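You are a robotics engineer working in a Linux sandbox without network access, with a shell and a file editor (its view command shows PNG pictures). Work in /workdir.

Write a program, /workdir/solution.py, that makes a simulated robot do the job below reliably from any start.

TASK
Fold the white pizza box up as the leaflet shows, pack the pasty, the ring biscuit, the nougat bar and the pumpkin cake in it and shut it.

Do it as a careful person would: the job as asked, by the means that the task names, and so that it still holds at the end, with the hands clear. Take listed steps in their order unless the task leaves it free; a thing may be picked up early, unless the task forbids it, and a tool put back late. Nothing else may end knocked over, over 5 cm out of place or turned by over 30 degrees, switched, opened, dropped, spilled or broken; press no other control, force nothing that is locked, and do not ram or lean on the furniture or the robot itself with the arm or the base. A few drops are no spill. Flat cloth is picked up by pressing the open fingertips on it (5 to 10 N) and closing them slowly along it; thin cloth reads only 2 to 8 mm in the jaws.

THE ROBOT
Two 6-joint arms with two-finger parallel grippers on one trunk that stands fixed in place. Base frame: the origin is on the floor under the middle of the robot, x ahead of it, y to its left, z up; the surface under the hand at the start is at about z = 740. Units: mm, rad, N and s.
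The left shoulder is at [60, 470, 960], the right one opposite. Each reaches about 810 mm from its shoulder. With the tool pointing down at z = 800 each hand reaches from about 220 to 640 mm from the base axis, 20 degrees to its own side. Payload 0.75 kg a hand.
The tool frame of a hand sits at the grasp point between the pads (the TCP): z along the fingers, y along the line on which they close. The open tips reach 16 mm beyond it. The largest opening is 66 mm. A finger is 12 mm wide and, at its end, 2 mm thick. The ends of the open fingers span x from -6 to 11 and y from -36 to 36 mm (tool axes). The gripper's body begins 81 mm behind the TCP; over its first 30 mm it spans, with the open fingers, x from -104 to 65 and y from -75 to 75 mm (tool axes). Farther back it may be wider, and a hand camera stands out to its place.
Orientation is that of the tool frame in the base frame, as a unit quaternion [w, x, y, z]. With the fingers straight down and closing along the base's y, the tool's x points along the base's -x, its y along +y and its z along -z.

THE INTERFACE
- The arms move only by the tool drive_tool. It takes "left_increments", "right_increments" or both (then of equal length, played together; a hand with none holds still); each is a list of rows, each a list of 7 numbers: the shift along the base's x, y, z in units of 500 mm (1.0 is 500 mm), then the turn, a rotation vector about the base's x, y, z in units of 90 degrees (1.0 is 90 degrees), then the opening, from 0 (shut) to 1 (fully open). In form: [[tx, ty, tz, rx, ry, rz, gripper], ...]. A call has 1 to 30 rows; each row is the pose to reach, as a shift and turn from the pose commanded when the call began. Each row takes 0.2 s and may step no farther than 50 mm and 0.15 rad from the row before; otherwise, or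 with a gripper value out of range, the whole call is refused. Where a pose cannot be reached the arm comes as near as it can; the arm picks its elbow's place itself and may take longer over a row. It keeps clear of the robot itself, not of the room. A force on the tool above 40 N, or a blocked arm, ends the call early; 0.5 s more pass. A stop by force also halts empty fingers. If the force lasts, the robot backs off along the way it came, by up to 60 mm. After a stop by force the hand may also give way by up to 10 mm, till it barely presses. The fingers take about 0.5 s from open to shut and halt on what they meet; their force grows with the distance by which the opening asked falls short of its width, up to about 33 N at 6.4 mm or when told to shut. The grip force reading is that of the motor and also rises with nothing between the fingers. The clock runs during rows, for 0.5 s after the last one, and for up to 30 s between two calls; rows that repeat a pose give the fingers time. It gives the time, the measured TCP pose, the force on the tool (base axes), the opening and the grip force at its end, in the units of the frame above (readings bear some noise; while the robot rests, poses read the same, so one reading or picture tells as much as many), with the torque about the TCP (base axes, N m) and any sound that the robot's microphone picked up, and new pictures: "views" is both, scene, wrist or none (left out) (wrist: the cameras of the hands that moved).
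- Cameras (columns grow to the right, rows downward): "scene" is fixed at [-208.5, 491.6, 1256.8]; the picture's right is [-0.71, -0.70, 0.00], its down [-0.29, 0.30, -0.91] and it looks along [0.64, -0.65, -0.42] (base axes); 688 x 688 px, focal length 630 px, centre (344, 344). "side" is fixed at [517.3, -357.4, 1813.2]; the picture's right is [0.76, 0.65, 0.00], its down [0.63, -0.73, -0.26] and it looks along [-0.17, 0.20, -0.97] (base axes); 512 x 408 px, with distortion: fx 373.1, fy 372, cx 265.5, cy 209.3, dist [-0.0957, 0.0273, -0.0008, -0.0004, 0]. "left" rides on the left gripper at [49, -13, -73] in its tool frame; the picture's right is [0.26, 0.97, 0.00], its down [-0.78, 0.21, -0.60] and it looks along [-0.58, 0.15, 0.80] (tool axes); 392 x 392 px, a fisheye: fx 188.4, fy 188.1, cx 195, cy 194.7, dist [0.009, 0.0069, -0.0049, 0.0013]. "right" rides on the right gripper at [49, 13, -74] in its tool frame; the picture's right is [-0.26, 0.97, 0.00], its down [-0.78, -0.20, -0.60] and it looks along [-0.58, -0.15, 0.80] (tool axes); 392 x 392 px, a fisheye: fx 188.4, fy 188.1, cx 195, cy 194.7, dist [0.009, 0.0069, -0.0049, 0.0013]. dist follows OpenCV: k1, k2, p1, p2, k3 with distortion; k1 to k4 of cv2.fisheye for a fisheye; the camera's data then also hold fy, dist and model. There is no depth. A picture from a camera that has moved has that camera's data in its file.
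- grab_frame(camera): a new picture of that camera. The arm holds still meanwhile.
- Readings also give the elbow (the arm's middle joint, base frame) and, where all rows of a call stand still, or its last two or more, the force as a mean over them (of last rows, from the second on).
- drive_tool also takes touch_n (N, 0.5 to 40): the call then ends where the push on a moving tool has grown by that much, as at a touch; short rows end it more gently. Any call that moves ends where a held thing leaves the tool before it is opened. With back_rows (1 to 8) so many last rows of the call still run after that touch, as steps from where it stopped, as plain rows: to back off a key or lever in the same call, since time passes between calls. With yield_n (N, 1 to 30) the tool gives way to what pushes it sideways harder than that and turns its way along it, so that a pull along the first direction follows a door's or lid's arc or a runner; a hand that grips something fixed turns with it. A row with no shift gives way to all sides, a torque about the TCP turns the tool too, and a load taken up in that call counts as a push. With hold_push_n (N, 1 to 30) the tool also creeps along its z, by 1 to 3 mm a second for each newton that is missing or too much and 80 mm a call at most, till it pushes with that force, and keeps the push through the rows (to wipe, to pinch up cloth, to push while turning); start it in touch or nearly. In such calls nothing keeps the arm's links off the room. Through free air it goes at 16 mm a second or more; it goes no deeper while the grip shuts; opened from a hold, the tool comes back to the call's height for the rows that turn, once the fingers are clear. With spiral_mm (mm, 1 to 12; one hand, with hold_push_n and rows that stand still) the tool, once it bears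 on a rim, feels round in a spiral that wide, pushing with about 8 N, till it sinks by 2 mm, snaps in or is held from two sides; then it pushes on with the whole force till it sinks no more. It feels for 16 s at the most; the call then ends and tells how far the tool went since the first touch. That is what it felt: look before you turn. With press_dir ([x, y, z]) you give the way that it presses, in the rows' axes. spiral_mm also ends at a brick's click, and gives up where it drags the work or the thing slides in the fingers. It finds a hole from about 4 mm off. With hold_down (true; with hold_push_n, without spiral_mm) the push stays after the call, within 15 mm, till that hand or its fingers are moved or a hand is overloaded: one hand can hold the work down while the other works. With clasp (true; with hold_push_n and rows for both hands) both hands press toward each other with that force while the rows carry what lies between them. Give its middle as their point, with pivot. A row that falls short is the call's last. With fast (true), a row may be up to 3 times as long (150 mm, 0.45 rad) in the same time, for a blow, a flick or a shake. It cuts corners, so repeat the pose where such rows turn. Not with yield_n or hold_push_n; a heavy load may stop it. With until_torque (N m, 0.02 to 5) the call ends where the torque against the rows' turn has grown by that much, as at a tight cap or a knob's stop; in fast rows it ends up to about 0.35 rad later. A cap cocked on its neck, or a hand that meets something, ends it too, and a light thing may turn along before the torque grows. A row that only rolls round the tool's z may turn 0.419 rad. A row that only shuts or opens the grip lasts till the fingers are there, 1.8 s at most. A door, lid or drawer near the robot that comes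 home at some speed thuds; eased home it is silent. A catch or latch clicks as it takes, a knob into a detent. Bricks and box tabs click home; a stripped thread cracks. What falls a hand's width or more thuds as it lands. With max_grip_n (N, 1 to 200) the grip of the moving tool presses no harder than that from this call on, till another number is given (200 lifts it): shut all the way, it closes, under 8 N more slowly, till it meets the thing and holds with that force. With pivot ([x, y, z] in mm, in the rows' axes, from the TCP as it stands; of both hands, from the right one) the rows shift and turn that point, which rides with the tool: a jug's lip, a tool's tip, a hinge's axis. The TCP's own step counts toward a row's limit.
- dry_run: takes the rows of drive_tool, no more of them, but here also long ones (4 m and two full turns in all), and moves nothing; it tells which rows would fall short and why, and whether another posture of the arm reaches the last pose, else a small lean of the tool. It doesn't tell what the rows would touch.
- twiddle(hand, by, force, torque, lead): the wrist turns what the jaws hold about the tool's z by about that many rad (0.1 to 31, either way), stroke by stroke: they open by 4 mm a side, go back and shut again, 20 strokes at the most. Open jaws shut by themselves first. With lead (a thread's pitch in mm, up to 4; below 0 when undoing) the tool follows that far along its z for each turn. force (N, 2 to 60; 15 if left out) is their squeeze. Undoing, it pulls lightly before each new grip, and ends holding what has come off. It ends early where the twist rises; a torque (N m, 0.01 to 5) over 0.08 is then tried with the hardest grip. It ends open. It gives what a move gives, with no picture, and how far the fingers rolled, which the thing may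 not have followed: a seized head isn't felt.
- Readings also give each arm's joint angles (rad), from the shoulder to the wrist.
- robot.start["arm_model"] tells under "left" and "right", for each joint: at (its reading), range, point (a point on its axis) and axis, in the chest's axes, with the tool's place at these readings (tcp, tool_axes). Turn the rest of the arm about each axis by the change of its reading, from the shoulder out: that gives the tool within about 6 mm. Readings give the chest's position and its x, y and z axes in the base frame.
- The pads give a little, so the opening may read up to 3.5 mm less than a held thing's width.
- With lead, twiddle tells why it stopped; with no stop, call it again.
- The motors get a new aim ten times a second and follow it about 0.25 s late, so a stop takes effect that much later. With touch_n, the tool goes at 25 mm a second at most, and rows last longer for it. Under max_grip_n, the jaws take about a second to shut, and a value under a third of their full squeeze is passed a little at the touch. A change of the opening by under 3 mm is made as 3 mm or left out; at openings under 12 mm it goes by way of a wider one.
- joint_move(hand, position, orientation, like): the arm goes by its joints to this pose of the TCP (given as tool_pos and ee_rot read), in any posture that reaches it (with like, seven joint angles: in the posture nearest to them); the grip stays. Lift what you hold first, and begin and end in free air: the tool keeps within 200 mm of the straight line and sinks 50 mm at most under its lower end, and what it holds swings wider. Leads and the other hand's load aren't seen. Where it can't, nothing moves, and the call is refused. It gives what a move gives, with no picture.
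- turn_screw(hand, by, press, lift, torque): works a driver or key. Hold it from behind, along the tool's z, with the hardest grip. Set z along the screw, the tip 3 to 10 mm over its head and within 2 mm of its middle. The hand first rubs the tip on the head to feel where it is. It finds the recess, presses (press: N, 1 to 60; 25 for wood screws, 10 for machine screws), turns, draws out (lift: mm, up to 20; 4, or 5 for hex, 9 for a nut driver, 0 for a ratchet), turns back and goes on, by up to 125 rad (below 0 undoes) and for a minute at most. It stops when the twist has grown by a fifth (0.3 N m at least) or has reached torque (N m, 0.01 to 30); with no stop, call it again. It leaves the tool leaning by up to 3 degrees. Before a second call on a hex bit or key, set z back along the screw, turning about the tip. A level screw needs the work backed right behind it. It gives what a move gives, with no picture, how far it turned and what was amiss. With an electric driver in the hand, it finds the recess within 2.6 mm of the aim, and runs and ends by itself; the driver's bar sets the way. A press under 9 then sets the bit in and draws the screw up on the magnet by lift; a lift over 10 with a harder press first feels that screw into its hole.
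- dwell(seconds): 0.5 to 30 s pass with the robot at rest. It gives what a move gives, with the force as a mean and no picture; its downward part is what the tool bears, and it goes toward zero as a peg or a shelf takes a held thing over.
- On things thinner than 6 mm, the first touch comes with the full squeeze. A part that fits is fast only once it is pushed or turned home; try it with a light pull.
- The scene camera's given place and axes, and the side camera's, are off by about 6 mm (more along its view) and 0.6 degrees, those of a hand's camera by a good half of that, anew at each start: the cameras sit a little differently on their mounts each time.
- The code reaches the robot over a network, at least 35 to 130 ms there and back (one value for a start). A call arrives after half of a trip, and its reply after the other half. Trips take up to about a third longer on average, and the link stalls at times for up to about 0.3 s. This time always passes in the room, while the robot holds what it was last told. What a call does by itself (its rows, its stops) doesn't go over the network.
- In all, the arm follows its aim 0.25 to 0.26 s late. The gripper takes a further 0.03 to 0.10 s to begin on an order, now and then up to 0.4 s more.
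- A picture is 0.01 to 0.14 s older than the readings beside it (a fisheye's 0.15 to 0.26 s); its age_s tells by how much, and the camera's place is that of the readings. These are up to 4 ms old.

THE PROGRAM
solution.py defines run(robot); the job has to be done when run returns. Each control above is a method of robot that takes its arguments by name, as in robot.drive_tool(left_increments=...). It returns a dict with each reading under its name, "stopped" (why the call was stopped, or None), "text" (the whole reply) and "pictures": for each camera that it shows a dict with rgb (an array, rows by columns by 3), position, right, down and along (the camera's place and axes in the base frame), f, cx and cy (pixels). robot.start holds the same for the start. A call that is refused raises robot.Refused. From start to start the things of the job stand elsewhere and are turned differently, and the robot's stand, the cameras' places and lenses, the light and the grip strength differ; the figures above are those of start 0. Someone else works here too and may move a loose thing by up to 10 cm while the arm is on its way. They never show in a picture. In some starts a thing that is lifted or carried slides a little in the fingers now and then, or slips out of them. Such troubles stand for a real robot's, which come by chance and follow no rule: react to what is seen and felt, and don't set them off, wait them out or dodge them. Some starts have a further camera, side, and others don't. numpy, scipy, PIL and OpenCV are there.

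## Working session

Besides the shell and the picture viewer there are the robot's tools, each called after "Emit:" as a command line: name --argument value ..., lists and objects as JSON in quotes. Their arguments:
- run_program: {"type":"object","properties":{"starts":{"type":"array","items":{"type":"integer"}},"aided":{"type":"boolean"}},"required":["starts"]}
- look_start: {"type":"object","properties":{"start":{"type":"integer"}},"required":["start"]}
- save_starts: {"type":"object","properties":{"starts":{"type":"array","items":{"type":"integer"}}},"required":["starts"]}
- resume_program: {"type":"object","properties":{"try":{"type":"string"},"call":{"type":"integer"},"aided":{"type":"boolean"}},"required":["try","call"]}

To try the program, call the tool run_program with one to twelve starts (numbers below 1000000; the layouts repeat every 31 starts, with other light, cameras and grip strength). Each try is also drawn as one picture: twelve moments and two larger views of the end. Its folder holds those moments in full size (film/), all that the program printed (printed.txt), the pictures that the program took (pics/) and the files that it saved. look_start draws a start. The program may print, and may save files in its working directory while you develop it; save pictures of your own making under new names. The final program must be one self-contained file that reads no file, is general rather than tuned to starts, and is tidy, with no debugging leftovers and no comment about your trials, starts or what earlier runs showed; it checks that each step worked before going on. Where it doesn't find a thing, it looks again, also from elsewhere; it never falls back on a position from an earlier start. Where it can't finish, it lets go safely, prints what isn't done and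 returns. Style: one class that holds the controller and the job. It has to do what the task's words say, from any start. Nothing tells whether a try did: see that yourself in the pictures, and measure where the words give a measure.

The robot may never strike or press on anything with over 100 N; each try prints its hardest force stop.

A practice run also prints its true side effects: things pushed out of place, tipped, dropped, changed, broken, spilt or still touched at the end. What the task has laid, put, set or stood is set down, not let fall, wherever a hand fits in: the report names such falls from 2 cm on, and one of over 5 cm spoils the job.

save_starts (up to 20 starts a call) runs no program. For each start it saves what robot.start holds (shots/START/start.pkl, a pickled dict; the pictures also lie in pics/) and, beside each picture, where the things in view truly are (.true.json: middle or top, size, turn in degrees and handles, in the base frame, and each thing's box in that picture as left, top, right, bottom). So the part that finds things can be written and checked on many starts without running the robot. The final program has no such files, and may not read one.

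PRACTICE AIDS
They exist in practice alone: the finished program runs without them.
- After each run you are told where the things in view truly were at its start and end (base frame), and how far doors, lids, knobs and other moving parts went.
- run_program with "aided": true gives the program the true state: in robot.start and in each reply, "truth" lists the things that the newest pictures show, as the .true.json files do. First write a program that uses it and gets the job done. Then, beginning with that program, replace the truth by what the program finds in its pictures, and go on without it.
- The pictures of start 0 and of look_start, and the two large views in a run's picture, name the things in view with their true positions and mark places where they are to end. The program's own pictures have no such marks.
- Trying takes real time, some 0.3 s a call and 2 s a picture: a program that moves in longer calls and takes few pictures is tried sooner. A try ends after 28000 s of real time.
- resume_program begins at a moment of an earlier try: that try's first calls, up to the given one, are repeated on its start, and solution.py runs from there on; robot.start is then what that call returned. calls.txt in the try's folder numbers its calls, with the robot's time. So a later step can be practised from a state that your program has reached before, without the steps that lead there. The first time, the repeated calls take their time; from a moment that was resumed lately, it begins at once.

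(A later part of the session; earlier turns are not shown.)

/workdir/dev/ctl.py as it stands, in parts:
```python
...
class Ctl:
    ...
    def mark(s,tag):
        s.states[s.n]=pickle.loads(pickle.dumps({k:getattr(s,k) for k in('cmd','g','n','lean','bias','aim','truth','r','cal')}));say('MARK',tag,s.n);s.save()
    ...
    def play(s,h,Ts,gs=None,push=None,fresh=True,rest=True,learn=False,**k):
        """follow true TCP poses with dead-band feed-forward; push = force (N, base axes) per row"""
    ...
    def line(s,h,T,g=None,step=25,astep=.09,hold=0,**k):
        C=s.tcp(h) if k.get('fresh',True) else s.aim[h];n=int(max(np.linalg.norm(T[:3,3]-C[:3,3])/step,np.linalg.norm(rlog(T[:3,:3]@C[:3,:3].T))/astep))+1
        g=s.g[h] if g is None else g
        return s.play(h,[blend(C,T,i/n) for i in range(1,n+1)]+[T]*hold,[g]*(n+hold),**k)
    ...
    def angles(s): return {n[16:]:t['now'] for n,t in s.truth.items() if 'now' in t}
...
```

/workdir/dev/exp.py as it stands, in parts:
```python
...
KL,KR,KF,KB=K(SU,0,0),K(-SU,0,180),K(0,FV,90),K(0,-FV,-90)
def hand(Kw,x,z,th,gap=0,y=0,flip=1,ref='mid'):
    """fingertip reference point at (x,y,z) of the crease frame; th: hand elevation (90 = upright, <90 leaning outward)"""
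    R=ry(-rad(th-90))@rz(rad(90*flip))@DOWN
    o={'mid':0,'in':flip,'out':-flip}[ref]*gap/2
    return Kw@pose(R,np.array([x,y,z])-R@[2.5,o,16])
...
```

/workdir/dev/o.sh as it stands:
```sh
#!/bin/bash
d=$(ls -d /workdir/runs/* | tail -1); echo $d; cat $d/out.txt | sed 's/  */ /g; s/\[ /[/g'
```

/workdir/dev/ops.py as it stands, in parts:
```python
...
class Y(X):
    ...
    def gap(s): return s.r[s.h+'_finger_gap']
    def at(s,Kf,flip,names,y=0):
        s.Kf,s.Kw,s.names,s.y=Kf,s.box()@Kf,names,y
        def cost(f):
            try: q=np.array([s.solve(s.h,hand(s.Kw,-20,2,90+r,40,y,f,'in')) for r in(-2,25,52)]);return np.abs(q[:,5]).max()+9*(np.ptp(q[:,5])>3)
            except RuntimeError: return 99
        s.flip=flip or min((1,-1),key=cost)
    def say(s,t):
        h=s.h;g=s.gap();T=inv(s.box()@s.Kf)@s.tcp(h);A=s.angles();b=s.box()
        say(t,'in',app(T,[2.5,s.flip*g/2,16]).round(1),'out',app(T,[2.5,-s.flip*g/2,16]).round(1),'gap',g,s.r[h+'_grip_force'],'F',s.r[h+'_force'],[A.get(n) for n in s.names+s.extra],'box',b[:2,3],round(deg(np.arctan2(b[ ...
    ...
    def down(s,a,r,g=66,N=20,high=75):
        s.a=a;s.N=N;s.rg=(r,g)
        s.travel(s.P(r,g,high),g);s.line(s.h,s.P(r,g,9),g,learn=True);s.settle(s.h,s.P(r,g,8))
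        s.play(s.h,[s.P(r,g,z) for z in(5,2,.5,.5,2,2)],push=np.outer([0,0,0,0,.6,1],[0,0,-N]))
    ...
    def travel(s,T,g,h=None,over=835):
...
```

```bash
cd /workdir
cat > solution.py <<'E'
import sys; sys.path.insert(0,'/workdir/dev')
from ops import *
@main
def run(robot):
    c=Y(robot,CAL1,('029_start1',227));h='right'
    c.extra=['wall top','inner wall','left front ear','right front ear','left side','right side'];c.at(KF,0,['front wall'])
    A=c.angles();f0=A['front wall'];d0=f0+A['wall top']+A['inner wall'];r0=-28
    si=5+49.8*np.sin(rad(180-d0+r0))
    def T(f,d,r,si=si):
        f,d,a=rad(f),rad(d),rad(r);B=np.array([56.4*np.cos(f),1+56.4*np.sin(f)]);E=B+49.8*np.array([np.cos(d),np.sin(d)])
        e=np.array([np.cos(a),np.sin(a)]);n=np.array([-e[1],e[0]]);M=E-si*n+e*((B-E)@e+1)/2
        return hand(c.Kw,M[0],max(M[1],6),90+r,0,0,c.flip)
    c.travel(T(f0,d0,r0,si-35),66);c.line(h,T(f0,d0,r0),step=8,learn=True);c.say('at');c.goon=True
    c.play(h,[T(f0,d0,r0)]*7,[0]*7,max_grip_n=10,fresh=False);c.say('pinch')
    R=lambda d:d-d0+r0
    way=[(f0,d0,r0),(62,158,R(158)),(73,182,R(182)),(82,186,R(186)),(90,186,R(186)),(90,172,R(172)),(90,190,5),(90,208,0)]
    for k,(a,b) in enumerate(zip(way,way[1:])):
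        W=np.linspace(a,b,7);c.play(h,[T(*w) for w in W[1:]],[0]*6,push=[0,0,-(0 if k<2 else 4)],fresh=False);c.say(f'{np.round(b)}')
    c.mark('pre');U=lambda g,z:hand(c.Kw,1.5,z,90,g,0,c.flip,'out')
    g=c.gap()
    for a,b in[((g,9),(25,9)),((25,9),(8,11))]:
        W=np.linspace(a,b,6);c.play(h,[U(*w) for w in W[1:]]+[U(*b)],[w[0] for w in W],max_grip_n=30,fresh=False);c.say(f'{b}')
    c.play(h,[U(*b)]*5,[0]*5,max_grip_n=200,fresh=False);c.say('sq')
    for N in(10,20): c.play(h,[U(*b)]*4,[0]*4,push=[0,0,-N],fresh=False);c.say(f'N{N}')
    c.pic('scene');c.line(h,U(*b),30,hold=3);c.say('open');c.line(h,U(*b[:1],90),50);c.say('up');c.pic('scene');c.mark('F3')
E
```

```text
(no output)
```

Emit:
resume_program --try "029_start1" --call 227 --aided true

```text
start 1: the program ran to its end; ended at 527 s after 21 calls; force stops 0; side effects: none; picture: runs/032_start1/film.png
truly, at the start (base frame, mm): white pizza box middle [369.0, -197.0, 741.0], turned 172.0 degrees; pasty middle [497.0, 80.0, 754.0], turned -160.0 degrees; white pizza box inside top [369.0, -199.0, 742.0], turned 172.0 degrees; ring biscuit middle [487.0, 157.0, 753.0], turned -164.0 degrees; nougat bar middle [452.0, 218.0, 753.0], turned -167.0 degrees; pumpkin cake middle [446.0, 276.0, 754.0], turned -162.0 degrees; white pizza box front wall middle [385.0, -77.0, 741.0], turned to -0.0 degrees (shut 90.0, open 0.0); white pizza box wall top middle [389.0, -49.0, 741.0], turned to -0.0 degrees (shut 90.0, open 0.0); white pizza box right front ear middle [270.0, -61.0, 741.0], turned to -0.0 degrees (shut 90.0, open 0.0); white pizza box inner wall middle [393.0, -22.0, 741.0], turned to 0.0 degrees (shut 90.0, open 0.0); baking sheet middle [470.0, 175.0, 744.0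], turned -164.0 degrees; white pizza box right side middle [253.0, -181.0, 741.0], turned to 0.0 degrees (shut 90.0, open 0.0); white pizza box left front ear middle [501.0, -92.0, 741.0], turned to -0.0 degrees (shut 90.0, open 0.0); white pizza box left side middle [484.0, -213.0, 741.0], turned to 0.0 degrees (shut 90.0, open 0.0); white pizza box back wall middle [352.0, -317.0, 741.0], turned to -0.0 degrees (shut 90.0, open 0.0); white pizza box right back ear middle [237.0, -301.0, 741.0], turned to 0.0 degrees (shut 90.0, open 0.0)
truly, at the end (base frame, mm): white pizza box middle [373.0, -292.0, 741.0], turned 178.0 degrees; pasty middle [497.0, 80.0, 754.0], turned -160.0 degrees; white pizza box inside top [373.0, -294.0, 743.0], turned 178.0 degrees; ring biscuit middle [487.0, 157.0, 753.0], turned -164.0 degrees; nougat bar middle [452.0, 218.0, 753.0], turned -167.0 degrees; pumpkin cake middle [446.0, 276.0, 754.0], turned -162.0 degrees; white pizza box inner wall middle [379.0, -151.0, 787.0], turned to 78.7 degrees (shut 90.0, open 0.0); white pizza box wall top middle [379.0, -147.0, 761.0], turned to 4.3 degrees (shut 90.0, open 0.0); white pizza box front wall middle [378.0, -173.0, 751.0], turned to 21.9 degrees (shut 90.0, open 0.0); white pizza box left front ear middle [445.0, -201.0, 772.0], turned to 86.5 degrees (shut 90.0, open 0.0); white pizza box right front ear middle [308.0, -195.0, 772.0], turned to 86.4 degrees (shut 90.0, open 0.0); white pizza box left side middle [470.0, -296.0, 766.0], turned to 77.1 degrees (shut 90.0, open 0.0); white pizza box right side middle [276.0, -289.0, 766.0], turned to 77.1 degrees (shut 90.0, open 0.0); box leaflet middle [626.0, -268.0, 873.0], turned -93.0 degrees; white pizza box left back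 ear middle [439.0, -393.0, 772.0], turned to 79.3 degrees (shut 90.0, open 0.0); white pizza box right back ear middle [298.0, -390.0, 772.0], turned to 74.4 degrees (shut 90.0, open 0.0)
truly, parts that move: white pizza box front wall turns from 90 (shut) to 0 (open) degrees: -0 at the start, -0 to 59.6 on the way, 21.9 at the end; white pizza box wall top turns from 90 (shut) to 0 (open) degrees: -0 at the start, -0 to 13.3 on the way, 4.3 at the end; white pizza box right front ear turns from 90 (shut) to 0 (open) degrees: -0 at the start, -0 to 86.8 on the way, 86.4 at the end; white pizza box inner wall turns from 90 (shut) to 0 (open) degrees: 0 at the start, 0 to 96 on the way, 78.7 at the end; white pizza box right side turns from 90 (shut) to 0 (open) degrees: 0 at the start, 0 to 77.1 on the way, 77.1 at the end; white pizza box left front ear turns from 90 (shut) to 0 (open) degrees: -0 at the start, -0 to 87 on the way, 86.5 at the end; white pizza box left side turns from 90 (shut) to 0 (open) degrees: 0 at the start, 0 to 77.1 on the way, 77.1 at the end; white pizza box back wall turns from 90 (shut) to 0 (open) degrees: -0 at the start, -0.1 to 0.3 on the way, -0.1 at the end
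```

```bash
cd /workdir; dev/o.sh | cut -c1-200 | sed 's/ F \[[^]]*\]//'
```

```text
/workdir/runs/032_start1
at in [-16.1 0.1 66.5] out [40.3 0.1 36.2] gap 64.0 0.2 [50.9, 4.0, 75.2, 87.0, 86.8, 77.1, 77.1] box [377. -233.] -2.0
pinch in [-7.6 -0.1 62.6] out [32.4 -0.1 41.2] gap 45.4 7.9 [53.4, 4.0, 75.4, 86.9, 86.8, 77.1, 77.1] box [377. -233.] -2.0
[62. 158. -0.] in [-14.9 0.4 45. ] out [30.2 0.5 44.6] gap 45.1 7.9 [59.6, 5.0, 96.0, 86.9, 86.8, 77.1, 77.1] box [377. -238.] -2.0
STOP stopped in row 6 (right hand): the held thing left the tool; the comma
[73. 182. 24.] in [36.3 0. 46.6] out [38.3 0. 47.5] gap 2.2 6.1 [48.0, 1.2, 65.4, 86.8, 86.7, 77.1, 77.1] box [379. -271.] -2.0
[82. 186. 28.] in [36.3 -1. 43.2] out [38. -1. 44.1] gap 1.9 11.7 [48.1, 2.4, 67.8, 86.8, 86.7, 77.1, 77.1] box [377. -280.] -1.0
[90. 186. 28.] in [36.2 -0.4 43.7] out [37.9 -0.4 44.6] gap 1.9 11.3 [48.3, 2.4, 67.5, 86.8, 86.7, 77.1, 77.1] box [377. -288.] -1.0
[90. 172. 14.] in [36.4 -2. 51.4] out [38.2 -2. 51.8] gap 1.9 11.4 [46.5, 2.2, 54.4, 86.8, 86.7, 77.1, 77.1] box [377. -291.] -1.0
[90 190 5] in [46.5 -0. 34.5] out [48.3 -0. 34.6] gap 1.9 11.6 [34.8, 2.1, 58.9, 86.8, 86.7, 77.1, 77.1] box [377. -301.] -2.0
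[90 208 0] in [54.3 0.8 17.6] out [56.2 0.8 17.6] gap 1.9 11.3 [15.7, 2.6, 72.2, 86.8, 86.6, 77.1, 77.1] box [377. -308.] -2.0
MARK pre 238
(25, 9) in [39.4 -1.2 18.4] out [64.4 -0.8 18.6] gap 25.0 0.2 [22.5, 3.0, 74.9, 86.7, 86.6, 77.1, 77.1] box [378. -293.] -2.0
STOP stopped in row 8 (right hand): the held thing left the tool; the comma
(8, 11) in [47.1 -1.6 20. ] out [56.1 -1.5 20.1] gap 9.0 0.0 [20.6, 5.4, 74.8, 86.6, 86.5, 77.1, 77.1] box [378. -283.] -2.0
sq in [49.9 -1.5 20.1] out [53.7 -1.4 20.1] gap 3.8 27.6 [19.5, 9.1, 70.1, 86.5, 86.4, 77.1, 77.1] box [378. -283.] -2.0
N10 in [51.1 -1.2 17.7] out [54.6 -1.2 17.7] gap 3.5 27.4 [16.8, 10.4, 71.0, 86.5, 86.4, 77.1, 77.1] box [376. -286.] -2.0
N20 in [54.1 0.2 6.7] out [57.6 0.2 6.7] gap 3.5 27.0 [4.3, 13.3, 79.3, 86.5, 86.4, 77.1, 77.1] box [371. -295.] -2.0
open in [47. -6.5 21.7] out [77.4 -6.4 22.4] gap 30.4 0.1 [19.5, 4.3, 78.7, 86.5, 86.4, 77.1, 77.1] box [373. -292.] -2.0
up in [34.3 -5.8 100.4] out [84.9 -5.5 101.3] gap 50.6 0.0 [21.9, 4.3, 78.7, 86.5, 86.4, 77.1, 77.1] box [373. -292.] -2.0
MARK F3 248
```

```bash
cd /workdir; ls; ls dev; wc -l dev/*.py
```

```text
dev
pics
runs
shots
solution.py
start0
__pycache__
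base.py
cam.py
ctl.py
exp.py
geo.py
id_004_start1.pkl
id_004_start4.pkl
kin.py
l1.png
m2.png
m3.png
mont.py
o.sh
ops.py
show.py
summ.py
t1.py
t2.py
t3.py
t4.py
  158 dev/base.py
   17 dev/cam.py
  113 dev/ctl.py
  100 dev/exp.py
   27 dev/geo.py
   13 dev/kin.py
   18 dev/mont.py
  106 dev/ops.py
   12 dev/show.py
   11 dev/summ.py
   21 dev/t1.py
   38 dev/t2.py
   14 dev/t3.py
   18 dev/t4.py
  666 total
```

```bash
cd /workdir; cat dev/base.py; cat dev/ctl.py
```

```text
import numpy as np, cv2
from scipy.spatial.transform import Rotation as Rot
from scipy.optimize import least_squares
from scipy.ndimage import map_coordinates
np.set_printoptions(precision=2,suppress=True,linewidth=200)
TABLE=740.
SIGN={'left':-1,'right':1}
SHOULDER={'left':np.array([60,470,960.]),'right':np.array([60,-470,960.])}
RANGE=np.array([[-3.054,3.054],[-1.815,1.2217],[0.035,3.106],[-3.054,3.054],[-1.832,2.199],[-3.054,3.054]])
def rx(a): c,s=np.cos(a),np.sin(a); return np.array([[1,0,0],[0,c,-s],[0,s,c]])
def ry(a): c,s=np.cos(a),np.sin(a); return np.array([[c,0,s],[0,1,0],[-s,0,c]])
def rz(a): c,s=np.cos(a),np.sin(a); return np.array([[c,-s,0],[s,c,0],[0,0,1]])
def rexp(v): return cv2.Rodrigues(np.asarray(v,float))[0]
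def rlog(R): return Rot.from_matrix(R).as_rotvec()
def q2R(q): return Rot.from_quat([q[1],q[2],q[3],q[0]]).as_matrix()
def pose(R=np.eye(3),p=(0,0,0)):
    T=np.eye(4);T[:3,:3]=R;T[:3,3]=p;return T
def inv(T): return pose(T[:3,:3].T,-T[:3,:3].T@T[:3,3])
def app(T,P): return np.asarray(P,float)@T[:3,:3].T+T[:3,3]
def unit(v): v=np.asarray(v,float); return v/np.linalg.norm(v,axis=-1,keepdims=True)
def blend(A,B,s): return pose(rexp(rlog(B[:3,:3]@A[:3,:3].T)*s)@A[:3,:3],A[:3,3]+(B[:3,3]-A[:3,3])*s)
DOWN=np.diag([-1.,1,-1])
rad=np.radians; deg=np.degrees
def fk(h,q,full=False):
    s=SIGN[h];R1=rz(s*q[0]);R2=R1@ry(q[1]);R3=R2@ry(q[2]);R4=R3@rz(s*q[3]);R5=R4@ry(q[4]);R6=R5@rz(s*q[5])
    e=SHOULDER[h]+R2@[59.55,0,300];w=e+R3[:,2]*300;T=pose(R6,w+R5[:,2]*199.7)
    if full:
        return T,np.array([SHOULDER[h],SHOULDER[h],e,w,w,w]),np.array([s*R1[:,2],R1[:,1],R1[:,1],s*R3[:,2],R4[:,1],s*R5[:,2]])
    return T
def jac(h,q):
    T,P,A=fk(h,q,True); return np.vstack([np.cross(A,T[:3,3]-P).T,A.T])
def ik(h,T):
    s=SIGN[h];w=T[:3,3]-T[:3,2]*199.7-SHOULDER[h];a=np.arctan2(w[1],w[0]);r=np.hypot(w[0],w[1]);d=np.linalg.norm(w)
    L=np.hypot(59.55,300);off=np.arctan2(59.55,300)
    if d>=L+300: return None
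    q2=np.arctan2(r,w[2])-np.arccos((L*L+d*d-9e4)/(2*L*d))-off
    q3=np.pi-np.arccos((L*L+9e4-d*d)/(600*L))+off
    M=(rz(a)@ry(q2+q3)).T@T[:3,:3]
    return np.array([s*a,q2,q3,s*np.arctan2(M[1,2],M[0,2]),np.arccos(np.clip(M[2,2],-1,1)),s*np.arctan2(M[2,1],-M[2,0])])
# ---------------- cameras
def campose(c): return pose(np.array([c['right'],c['down'],c['along']],float).T,c['position'])
def ortho(T):
    u,_,v=np.linalg.svd(T[:3,:3]); return pose(u@v,T[:3,3])
def pix(c,X):
    m=c.get('model'); fy=c.get('fy',c['f'])
    if m=='fisheye':
        r=np.hypot(X[...,0],X[...,1])+1e-9; t=np.minimum(np.arctan2(r,X[...,2]),1.5); k=c['dist']; t2=t*t
        s=t*(1+t2*(k[0]+t2*(k[1]+t2*(k[2]+t2*k[3]))))/r; x,y=X[...,0]*s,X[...,1]*s
    else:
        z=np.maximum(X[...,2],1.);x,y=X[...,0]/z,X[...,1]/z
        if m:
            k1,k2,p1,p2,k3=c['dist']; r2=np.minimum(x*x+y*y,1.5); s=1+r2*(k1+r2*(k2+r2*k3))
            x,y=x*s+2*p1*x*y+p2*(r2+2*x*x),y*s+p1*(r2+2*y*y)+2*p2*x*y
    return np.stack([c['f']*x+c['cx'],fy*y+c['cy']],-1)
def rays(c,px):
    px=np.asarray(px,float);x=(px[...,0]-c['cx'])/c['f'];y=(px[...,1]-c['cy'])/c.get('fy',c['f'])
    if c.get('model')=='fisheye':
        r=np.hypot(x,y)+1e-9;t=r.copy();k=c['dist']
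        for _ in range(6): t2=t*t;t=r/(1+t2*(k[0]+t2*(k[1]+t2*(k[2]+t2*k[3]))))
        return np.stack([x/r*np.sin(t),y/r*np.sin(t),np.cos(t)],-1)
    X=np.stack([x,y,np.ones_like(x)],-1)
    if c.get('model'):
        for _ in range(8): X[...,:2]+=(px-pix(c,X))/c['f']
    return unit(X)
# ---------------- box
def _mir(P): return [(-u,v) for u,v in P][::-1]
SU,FV,H=91.3,95.6,50.8
_side=[(SU,-92.8),(142.1,-92.8),(142.1,92.8),(SU,92.8)]
_fear=[(94,92.8),(140.6,92.8),(140.6,132.5),(129.5,153.2),(94,153.2)]
_bear=[(94,-92.8),(94,-149.2),(129.5,-149.2),(140.6,-128.5),(140.6,-92.8)]
_wing=[(87.1,-151),(87.1,-322.5),(131,-305),(131,-197.4),(124.5,-183.5),(115,-169.5),(103,-157.5)]
PANELS={ # name: parent, hinge point, hinge axis, outline (ccw seen from above when flat)
 'base':(None,(0,0),(1,0),[(-SU,-FV),(SU,-FV),(SU,FV),(-SU,FV)]),
 'left side':('base',(SU,0),(0,-1),_side),
 'right side':('base',(-SU,0),(0,1),_mir(_side)),
 'left front ear':('left side',(117,92.8),(1,0),_fear),
 'right front ear':('right side',(-117,92.8),(1,0),_mir(_fear)),
 'left back ear':('left side',(117,-92.8),(-1,0),_bear),
 'right back ear':('right side',(-117,-92.8),(-1,0),_mir(_bear)),
 'front wall':('base',(0,FV),(1,0),[(-92.3,FV),(92.3,FV),(92.3,146.3),(-92.3,146.3)]),
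 'wall top':('front wall',(0,146.3),(1,0),[(-89.4,146.3),(89.4,146.3),(89.4,152),(-89.4,152)]),
 'inner wall':('wall top',(0,152),(1,0),[(-89.4,152),(89.4,152),(85.8,201.8),(-85.8,201.8)]),
 'back wall':('base',(0,-FV),(-1,0),[(-92.3,-146.3),(92.3,-146.3),(92.3,-FV),(-92.3,-FV)]),
 'lid':('back wall',(0,-146.3),(-1,0),[(-87.1,-329),(87.1,-329),(87.1,-146.3),(-87.1,-146.3)]),
 'left lid wing':('lid',(87.1,-237),(0,-1),_wing),
 'right lid wing':('lid',(-87.1,-237),(0,1),_mir(_wing)),
 'lid flap':('lid',(0,-329),(-1,0),[(-71.6,-371),(71.6,-371),(83,-329),(-83,-329)]),
}
NAMES=list(PANELS)
def panel_poses(ang):
    out={'base':np.eye(4)}
    for n,(par,p,a,_) in PANELS.items():
        if par:
            R=rexp(np.array([a[0],a[1],0.])*rad(ang.get(n,0.)));p=np.array([p[0],p[1],1.])
            out[n]=out[par]@pose(R,p-R@p)
    return out
def draw(c,Tcb,ang,scale=2,im=None,col=(255,0,0)):
    if im is None: im=cv2.resize(np.ascontiguousarray(c['rgb'][:,:,::-1]),None,fx=scale,fy=scale,interpolation=cv2.INTER_CUBIC)
    PP=panel_poses(ang)
    for n in NAMES:
        P=np.array(PANELS[n][3],float);Q=np.vstack([np.linspace(P[i],P[(i+1)%len(P)],12) for i in range(len(P))])
        X=app(Tcb@PP[n],np.c_[Q,np.full(len(Q),1.)])
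        cv2.polylines(im,[np.int32(((pix(c,X)+.5)*scale-.5)*8)],True,col,1,cv2.LINE_AA,3)
    return im
def inside(poly,Q,m=0.):
    P=np.array(poly,float);d=unit(np.roll(P,-1,0)-P);n=np.c_[d[:,1],-d[:,0]]
    return ((Q[:,None,:]-P)*n).sum(-1).max(1)<m
def outline(step=5.):
    pts=[];nrm=[]
    for n in NAMES:
        P=np.array(PANELS[n][3],float)
        for a,b in zip(P,np.roll(P,-1,0)):
            L=np.linalg.norm(b-a);k=max(int(L/step),1);d=(b-a)/L
            for s in (np.arange(k)+.5)/k: pts.append(a+(b-a)*s);nrm.append([d[1],-d[0]])
    pts=np.array(pts);nrm=np.array(nrm);ok=np.ones(len(pts),bool)
    for n in NAMES:
        for k in(1,5,9): ok&=~inside(PANELS[n][3],pts+k*nrm,.5)
    return pts[ok],nrm[ok]
OUT,OUTN=outline()
def sample(im,px): return map_coordinates(im,[px[...,1],px[...,0]],order=1,mode='nearest')
def infield(c,px,m=6):
    h,w=c['rgb'].shape[:2];ok=(px[...,0]>m)&(px[...,0]<w-1-m)&(px[...,1]>m)&(px[...,1]<h-1-m)
    if c.get('model')=='fisheye': ok&=np.hypot(px[...,0]-c['cx'],px[...,1]-c['cy'])<205-m
    return ok
def fit_flat(c,Tcb,ranges=(14,8,4,3),sig=(15,.08),verbose=False,pts=None):
    """refine camera<-box pose on the flat blank's outline"""
    im=c['rgb'].astype(np.float32);B=cv2.GaussianBlur(im[:,:,2],(0,0),.7);Rd=cv2.GaussianBlur(im[:,:,0],(0,0),.7)
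    O,N=(OUT,OUTN) if pts is None else pts
    T0=Tcb.copy();x=np.zeros(6)
    def TT(x): return pose(rexp(x[3:]),x[:3])@T0
    for rg in ranges:
        T=TT(x);eye=inv(T)[:3,3];facing=((eye[:2]-O)*N).sum(1)>0
        P=np.c_[O,np.full(len(O),1.7)];px=pix(c,app(T,P));pt=pix(c,app(T,P+np.c_[-N[:,1],N[:,0],0*N[:,0]]))-px;pn=pix(c,app(T,P+np.c_[N,0*N[:,0]]))-px
        n=unit(np.c_[pt[:,1],-pt[:,0]]);n*=np.sign((n*pn).sum(1))[:,None]
        s=np.arange(-rg-3,rg+3.01,.5);L=px[:,None]+n[:,None]*s[None,:,None];b=sample(B,L);r=sample(Rd,L)
        g=(b[:,:-4]-b[:,4:]);g[:,:4]=0;g[:,-4:]=0
        ok_=(r[:,8:]>.45*r[:,:-8])
        g[:,2:-2]*=ok_
        k=np.argmax(g*(1-.3*np.abs(s[2:-2])/rg),1);i=np.arange(len(k));k=np.clip(k,4,g.shape[1]-5)
        gg=(b[:,:-4]-b[:,4:]);w=np.stack([np.maximum(gg[i,k+j]-.4*gg[i,k],0) for j in range(-3,4)],1)
        off=s[k+2]+(w*np.arange(-3,4)*.5).sum(1)/(w.sum(1)+1e-6)
        tgt=px+n*off[:,None];ok=(g[i,k]>20)&infield(c,tgt)
        if ok.sum()<10: return None,0,0
        def res(x): return np.r_[((pix(c,app(TT(x),P[ok]))-tgt[ok])*n[ok]).sum(1),x[:3]/sig[0]*.5,x[3:]/sig[1]*.5]
        sol=least_squares(res,x,loss='cauchy',f_scale=max(rg/6,.5),x_scale=[1,1,1,.005,.005,.005]);x=sol.x
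    e=sol.fun[:-6];good=np.abs(e)<1
    if verbose: return TT(x),good.sum(),np.std(e[good]),(np.where(ok)[0],e,np.linalg.norm(pn,axis=1)[ok],facing[ok])
    return TT(x),good.sum(),np.std(e[good])
def load(path):
    import json
    d=json.load(open(path[:-4]+'.json')); d['rgb']=cv2.imread(path)[:,:,::-1].copy()
    for k in('position','right','down','along'): d[k]=np.array(d[k],float)
    return d
def true_box(T):
    b=T['white pizza box'];a=rad(b['yaw']-180)
    if 'white pizza box inner wall' in T and abs(T['white pizza box inner wall']['centre'][2]-741)<1 and 'white pizza box back wall' in T:
        d=np.array(T['white pizza box inner wall']['pivot'][:2])-T['white pizza box back wall']['pivot'][:2];a=np.arctan2(d[1],d[0])-np.pi/2
    return pose(rz(a),[b['centre'][0],b['centre'][1],TABLE])
from base import *
import pickle,time,sys
BAND=np.array([3.5,9.5,9,4,5.5,3])*1e-3;SAG=np.array([0,55,23,80,85,0])*1e-3
CAL1=dict(off=np.array([11.79,7.78,4.59,-39.82,-19.5,-25.99])*1e-3,base=pose(rexp(np.array([-3.13,-6.98,3.9])*1e-3),[3.72,-1.43,-.72]),tool=pose(rexp(np.array([-.81,-2.35,-.97])*1e-3),[2.9,3.76,.31]))
CAL0=dict(off=np.zeros(6),base=np.eye(4),tool=np.eye(4))
OUTF=None
def say(*a):
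    global OUTF
    if OUTF is None: OUTF=open('out.txt','w')
    print(*a,file=OUTF,flush=True)
class Ctl:
    goon=False
    def __init__(s,robot,cal=None,state=None):
        Ctl.last=s;s.robot=robot;s.r=dict(robot.start);s.truth={};s.log=[];s.note(robot.start)
        s.cal={'left':CAL0,'right':cal or CAL0}
        s.cmd={h:s.read(h) for h in SIGN};s.g={h:s.r[h+'_finger_gap'] for h in SIGN}
        s.n=0;s.states={};s.lean={h:np.zeros(6) for h in SIGN};s.bias={h:np.zeros(6) for h in SIGN}
        if s.r['t']==0:
            for h in ('right',):
                p=s.cmd[h][:3,3]+[0,0,10];s.call('joint_move',hand=h,position=list(p),orientation=[0,0,1,0]);s.cmd[h]=pose(DOWN,p)
        s.aim={h:s.tcp(h) for h in SIGN}
        if state:
            d=pickle.load(open(f'/workdir/runs/{state[0]}/states.pkl','rb'))[state[1]];s.__dict__.update(d);s.note(robot.start)
    def call(s,name,**k):
        r=getattr(s.robot,name)(**k);s.note(r);s.n+=1;return r
    def mark(s,tag):
        s.states[s.n]=pickle.loads(pickle.dumps({k:getattr(s,k) for k in('cmd','g','n','lean','bias','aim','truth','r','cal')}));say('MARK',tag,s.n);s.save()
    def note(s,r):
        s.r.update({k:v for k,v in r.items() if k!='pictures'})
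        for t in r.get('truth',[]): s.truth[t['name']]=t
    def read(s,h): return pose(q2R(s.r[h+'_ee_rot']),s.r[h+'_tool_pos'])
    def q(s,h):
        q=np.delete(s.r[h+'_joint angles'],2);J=jac(h,q)[:3]
        return q+J.T@np.linalg.solve(J@J.T+np.eye(3)*400,np.array(s.r[h+'_tool_pos'])-fk(h,q)[:3,3])
    def tcp(s,h): return s.cal[h]['base']@fk(h,s.q(h)+s.cal[h]['off'])
    def solve(s,h,T):
        q=ik(h,inv(s.cal[h]['base'])@T)
        if q is None: raise RuntimeError('out of reach')
        q=q-s.cal[h]['off']
        if (q<RANGE[:,0]+.03).any() or (q>RANGE[:,1]-.03).any(): raise RuntimeError(f'limit {q}')
        return q
    def rows(s,h,Ts,gs):
        C=s.cmd[h];return [list((T[:3,3]-C[:3,3])/500)+list(rlog(T[:3,:3]@C[:3,:3].T)/(np.pi/2))+[float(np.clip(g/66,0,1))] for T,g in zip(Ts,gs)]
    def raw(s,h,Ts,gs=None,**k):
        gs=[s.g[h]]*len(Ts) if gs is None else gs
        A=s.cmd[h];TT=[];GG=[]
        for T,g in zip(Ts,gs):
            n=int(max(np.linalg.norm(T[:3,3]-A[:3,3])/45,np.linalg.norm(rlog(T[:3,:3]@A[:3,:3].T))/.14))+1
            TT+=[blend(A,T,i/n) for i in range(1,n+1)];GG+=[g]*n;A=T
        Ts,gs=TT,GG
        i=0;tries=0
        while i<len(Ts):
            j=min(i+30,len(Ts))
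            r=s.call('drive_tool',**{h+'_increments':s.rows(h,Ts[i:j],gs[i:j])},**k)
            s.cmd[h]=Ts[j-1];s.g[h]=gs[j-1]
            s.log.append(dict(kind='move',h=h,path=Ts[i:j],q=s.q(h),force=r[h+'_force'],torque=r[h+'_wrist_torque'],k=k))
            if r['stopped']:
                say('STOP',r['stopped'][:70])
                if 'commanded pose is now' in r['stopped']: s.cmd[h]=s.read(h)
                if s.goon and 'left the tool' in r['stopped'] and tries<4:
                    tries+=1;i+=int(r['stopped'].split('row ')[1].split()[0])-1
                    return s.raw(h,Ts[i:],gs[i:],**k)
                break
            i=j
        for l in r['text'].split('\n'):
            if 'sound' in l or 'hear' in l or 'microphone' in l: say('SOUND',l)
        return r
    def play(s,h,Ts,gs=None,push=None,fresh=True,rest=True,learn=False,**k):
        """follow true TCP poses with dead-band feed-forward; push = force (N, base axes) per row"""
        prev=s.q(h) if fresh else s.solve(h,s.aim[h]);out=[];run=np.zeros(6)
        for i,T in enumerate(Ts):
            q=s.solve(h,T);d=q-prev;prev=q
            s.lean[h]=np.clip(s.lean[h]+d/.0012,-1,1);run=np.where(run*d<0,0,run)+d
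            F,P,A=fk(h,q,True);lever=(np.cross((F[:3,3]+P[3])/2-P,[0,0,-1])*A).sum(1)/1000
            band=BAND+[0,.023*lever[1],0,0,0,0];qc=q-SAG*lever+s.bias[h]
            if push is not None:
                f=np.asarray(push,float);f=f[i] if f.ndim>1 else f
                qc=qc+jac(h,q)[:3].T@f/1000/STIFF;band=band*.7
            out.append(fk(h,qc+band*s.lean[h]))
        s.aim[h]=Ts[-1]
        if rest and push is None:
            out+=[out[-1],fk(h,qc+band*s.lean[h]*.3)];s.lean[h]*=.3
            if gs is not None: gs=list(gs)+[gs[-1]]*2
        r=s.raw(h,out,gs,**k)
        if learn: s.bias[h]+=np.clip(q-s.q(h),-.01,.01)*.6*(np.abs(run)>.002)
        return r
    def settle(s,h,T,tol=1.):
        for _ in range(3):
            if np.linalg.norm(s.tcp(h)[:2,3]-T[:2,3])<tol: break
            s.play(h,[T],learn=True)
    def line(s,h,T,g=None,step=25,astep=.09,hold=0,**k):
        C=s.tcp(h) if k.get('fresh',True) else s.aim[h];n=int(max(np.linalg.norm(T[:3,3]-C[:3,3])/step,np.linalg.norm(rlog(T[:3,:3]@C[:3,:3].T))/astep))+1
        g=s.g[h] if g is None else g
        return s.play(h,[blend(C,T,i/n) for i in range(1,n+1)]+[T]*hold,[g]*(n+hold),**k)
    def joints(s,h,T,g=None,**k):
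        q0=s.q(h);q1=s.solve(h,T);F=lambda t:s.cal[h]['base']@fk(h,q0+(q1-q0)*t+s.cal[h]['off'])
        P=[F(t) for t in np.linspace(0,1,21)]
        n=int(20*max(max(np.linalg.norm(a[:3,3]-b[:3,3])/28,np.linalg.norm(rlog(a[:3,:3]@b[:3,:3].T))/.1) for a,b in zip(P,P[1:])))+1
        return s.play(h,[F(i/n) for i in range(1,n+1)],[s.g[h] if g is None else g]*n,**k)
    def pic(s,cam,tag=''):
        c=s.call('grab_frame',camera=cam)['pictures'][cam]
        s.log.append(dict(kind='pic',cam=cam,c=c,tag=tag,read={h:s.read(h) for h in SIGN},tcp={h:s.tcp(h) for h in SIGN},q={h:s.q(h) for h in SIGN},cmd=dict(s.cmd),gap={h:s.r[h+'_finger_gap'] for h in SIGN},truth=dict(s.truth),force={h:s.r[h+'_force'] for h in SIGN},cal=s.cal))
        return c
    def angles(s): return {n[16:]:t['now'] for n,t in s.truth.items() if 'now' in t}
    def save(s): pickle.dump(s.log,open('log.pkl','wb'));pickle.dump(s.states,open('states.pkl','wb'))
STIFF=np.array([150,210,210,100,150,100.])
def main(f):
    def run(robot):
        import traceback
        try: f(robot)
        except Exception: say(traceback.format_exc()[-700:])
        finally: Ctl.last.save()
    return run
```

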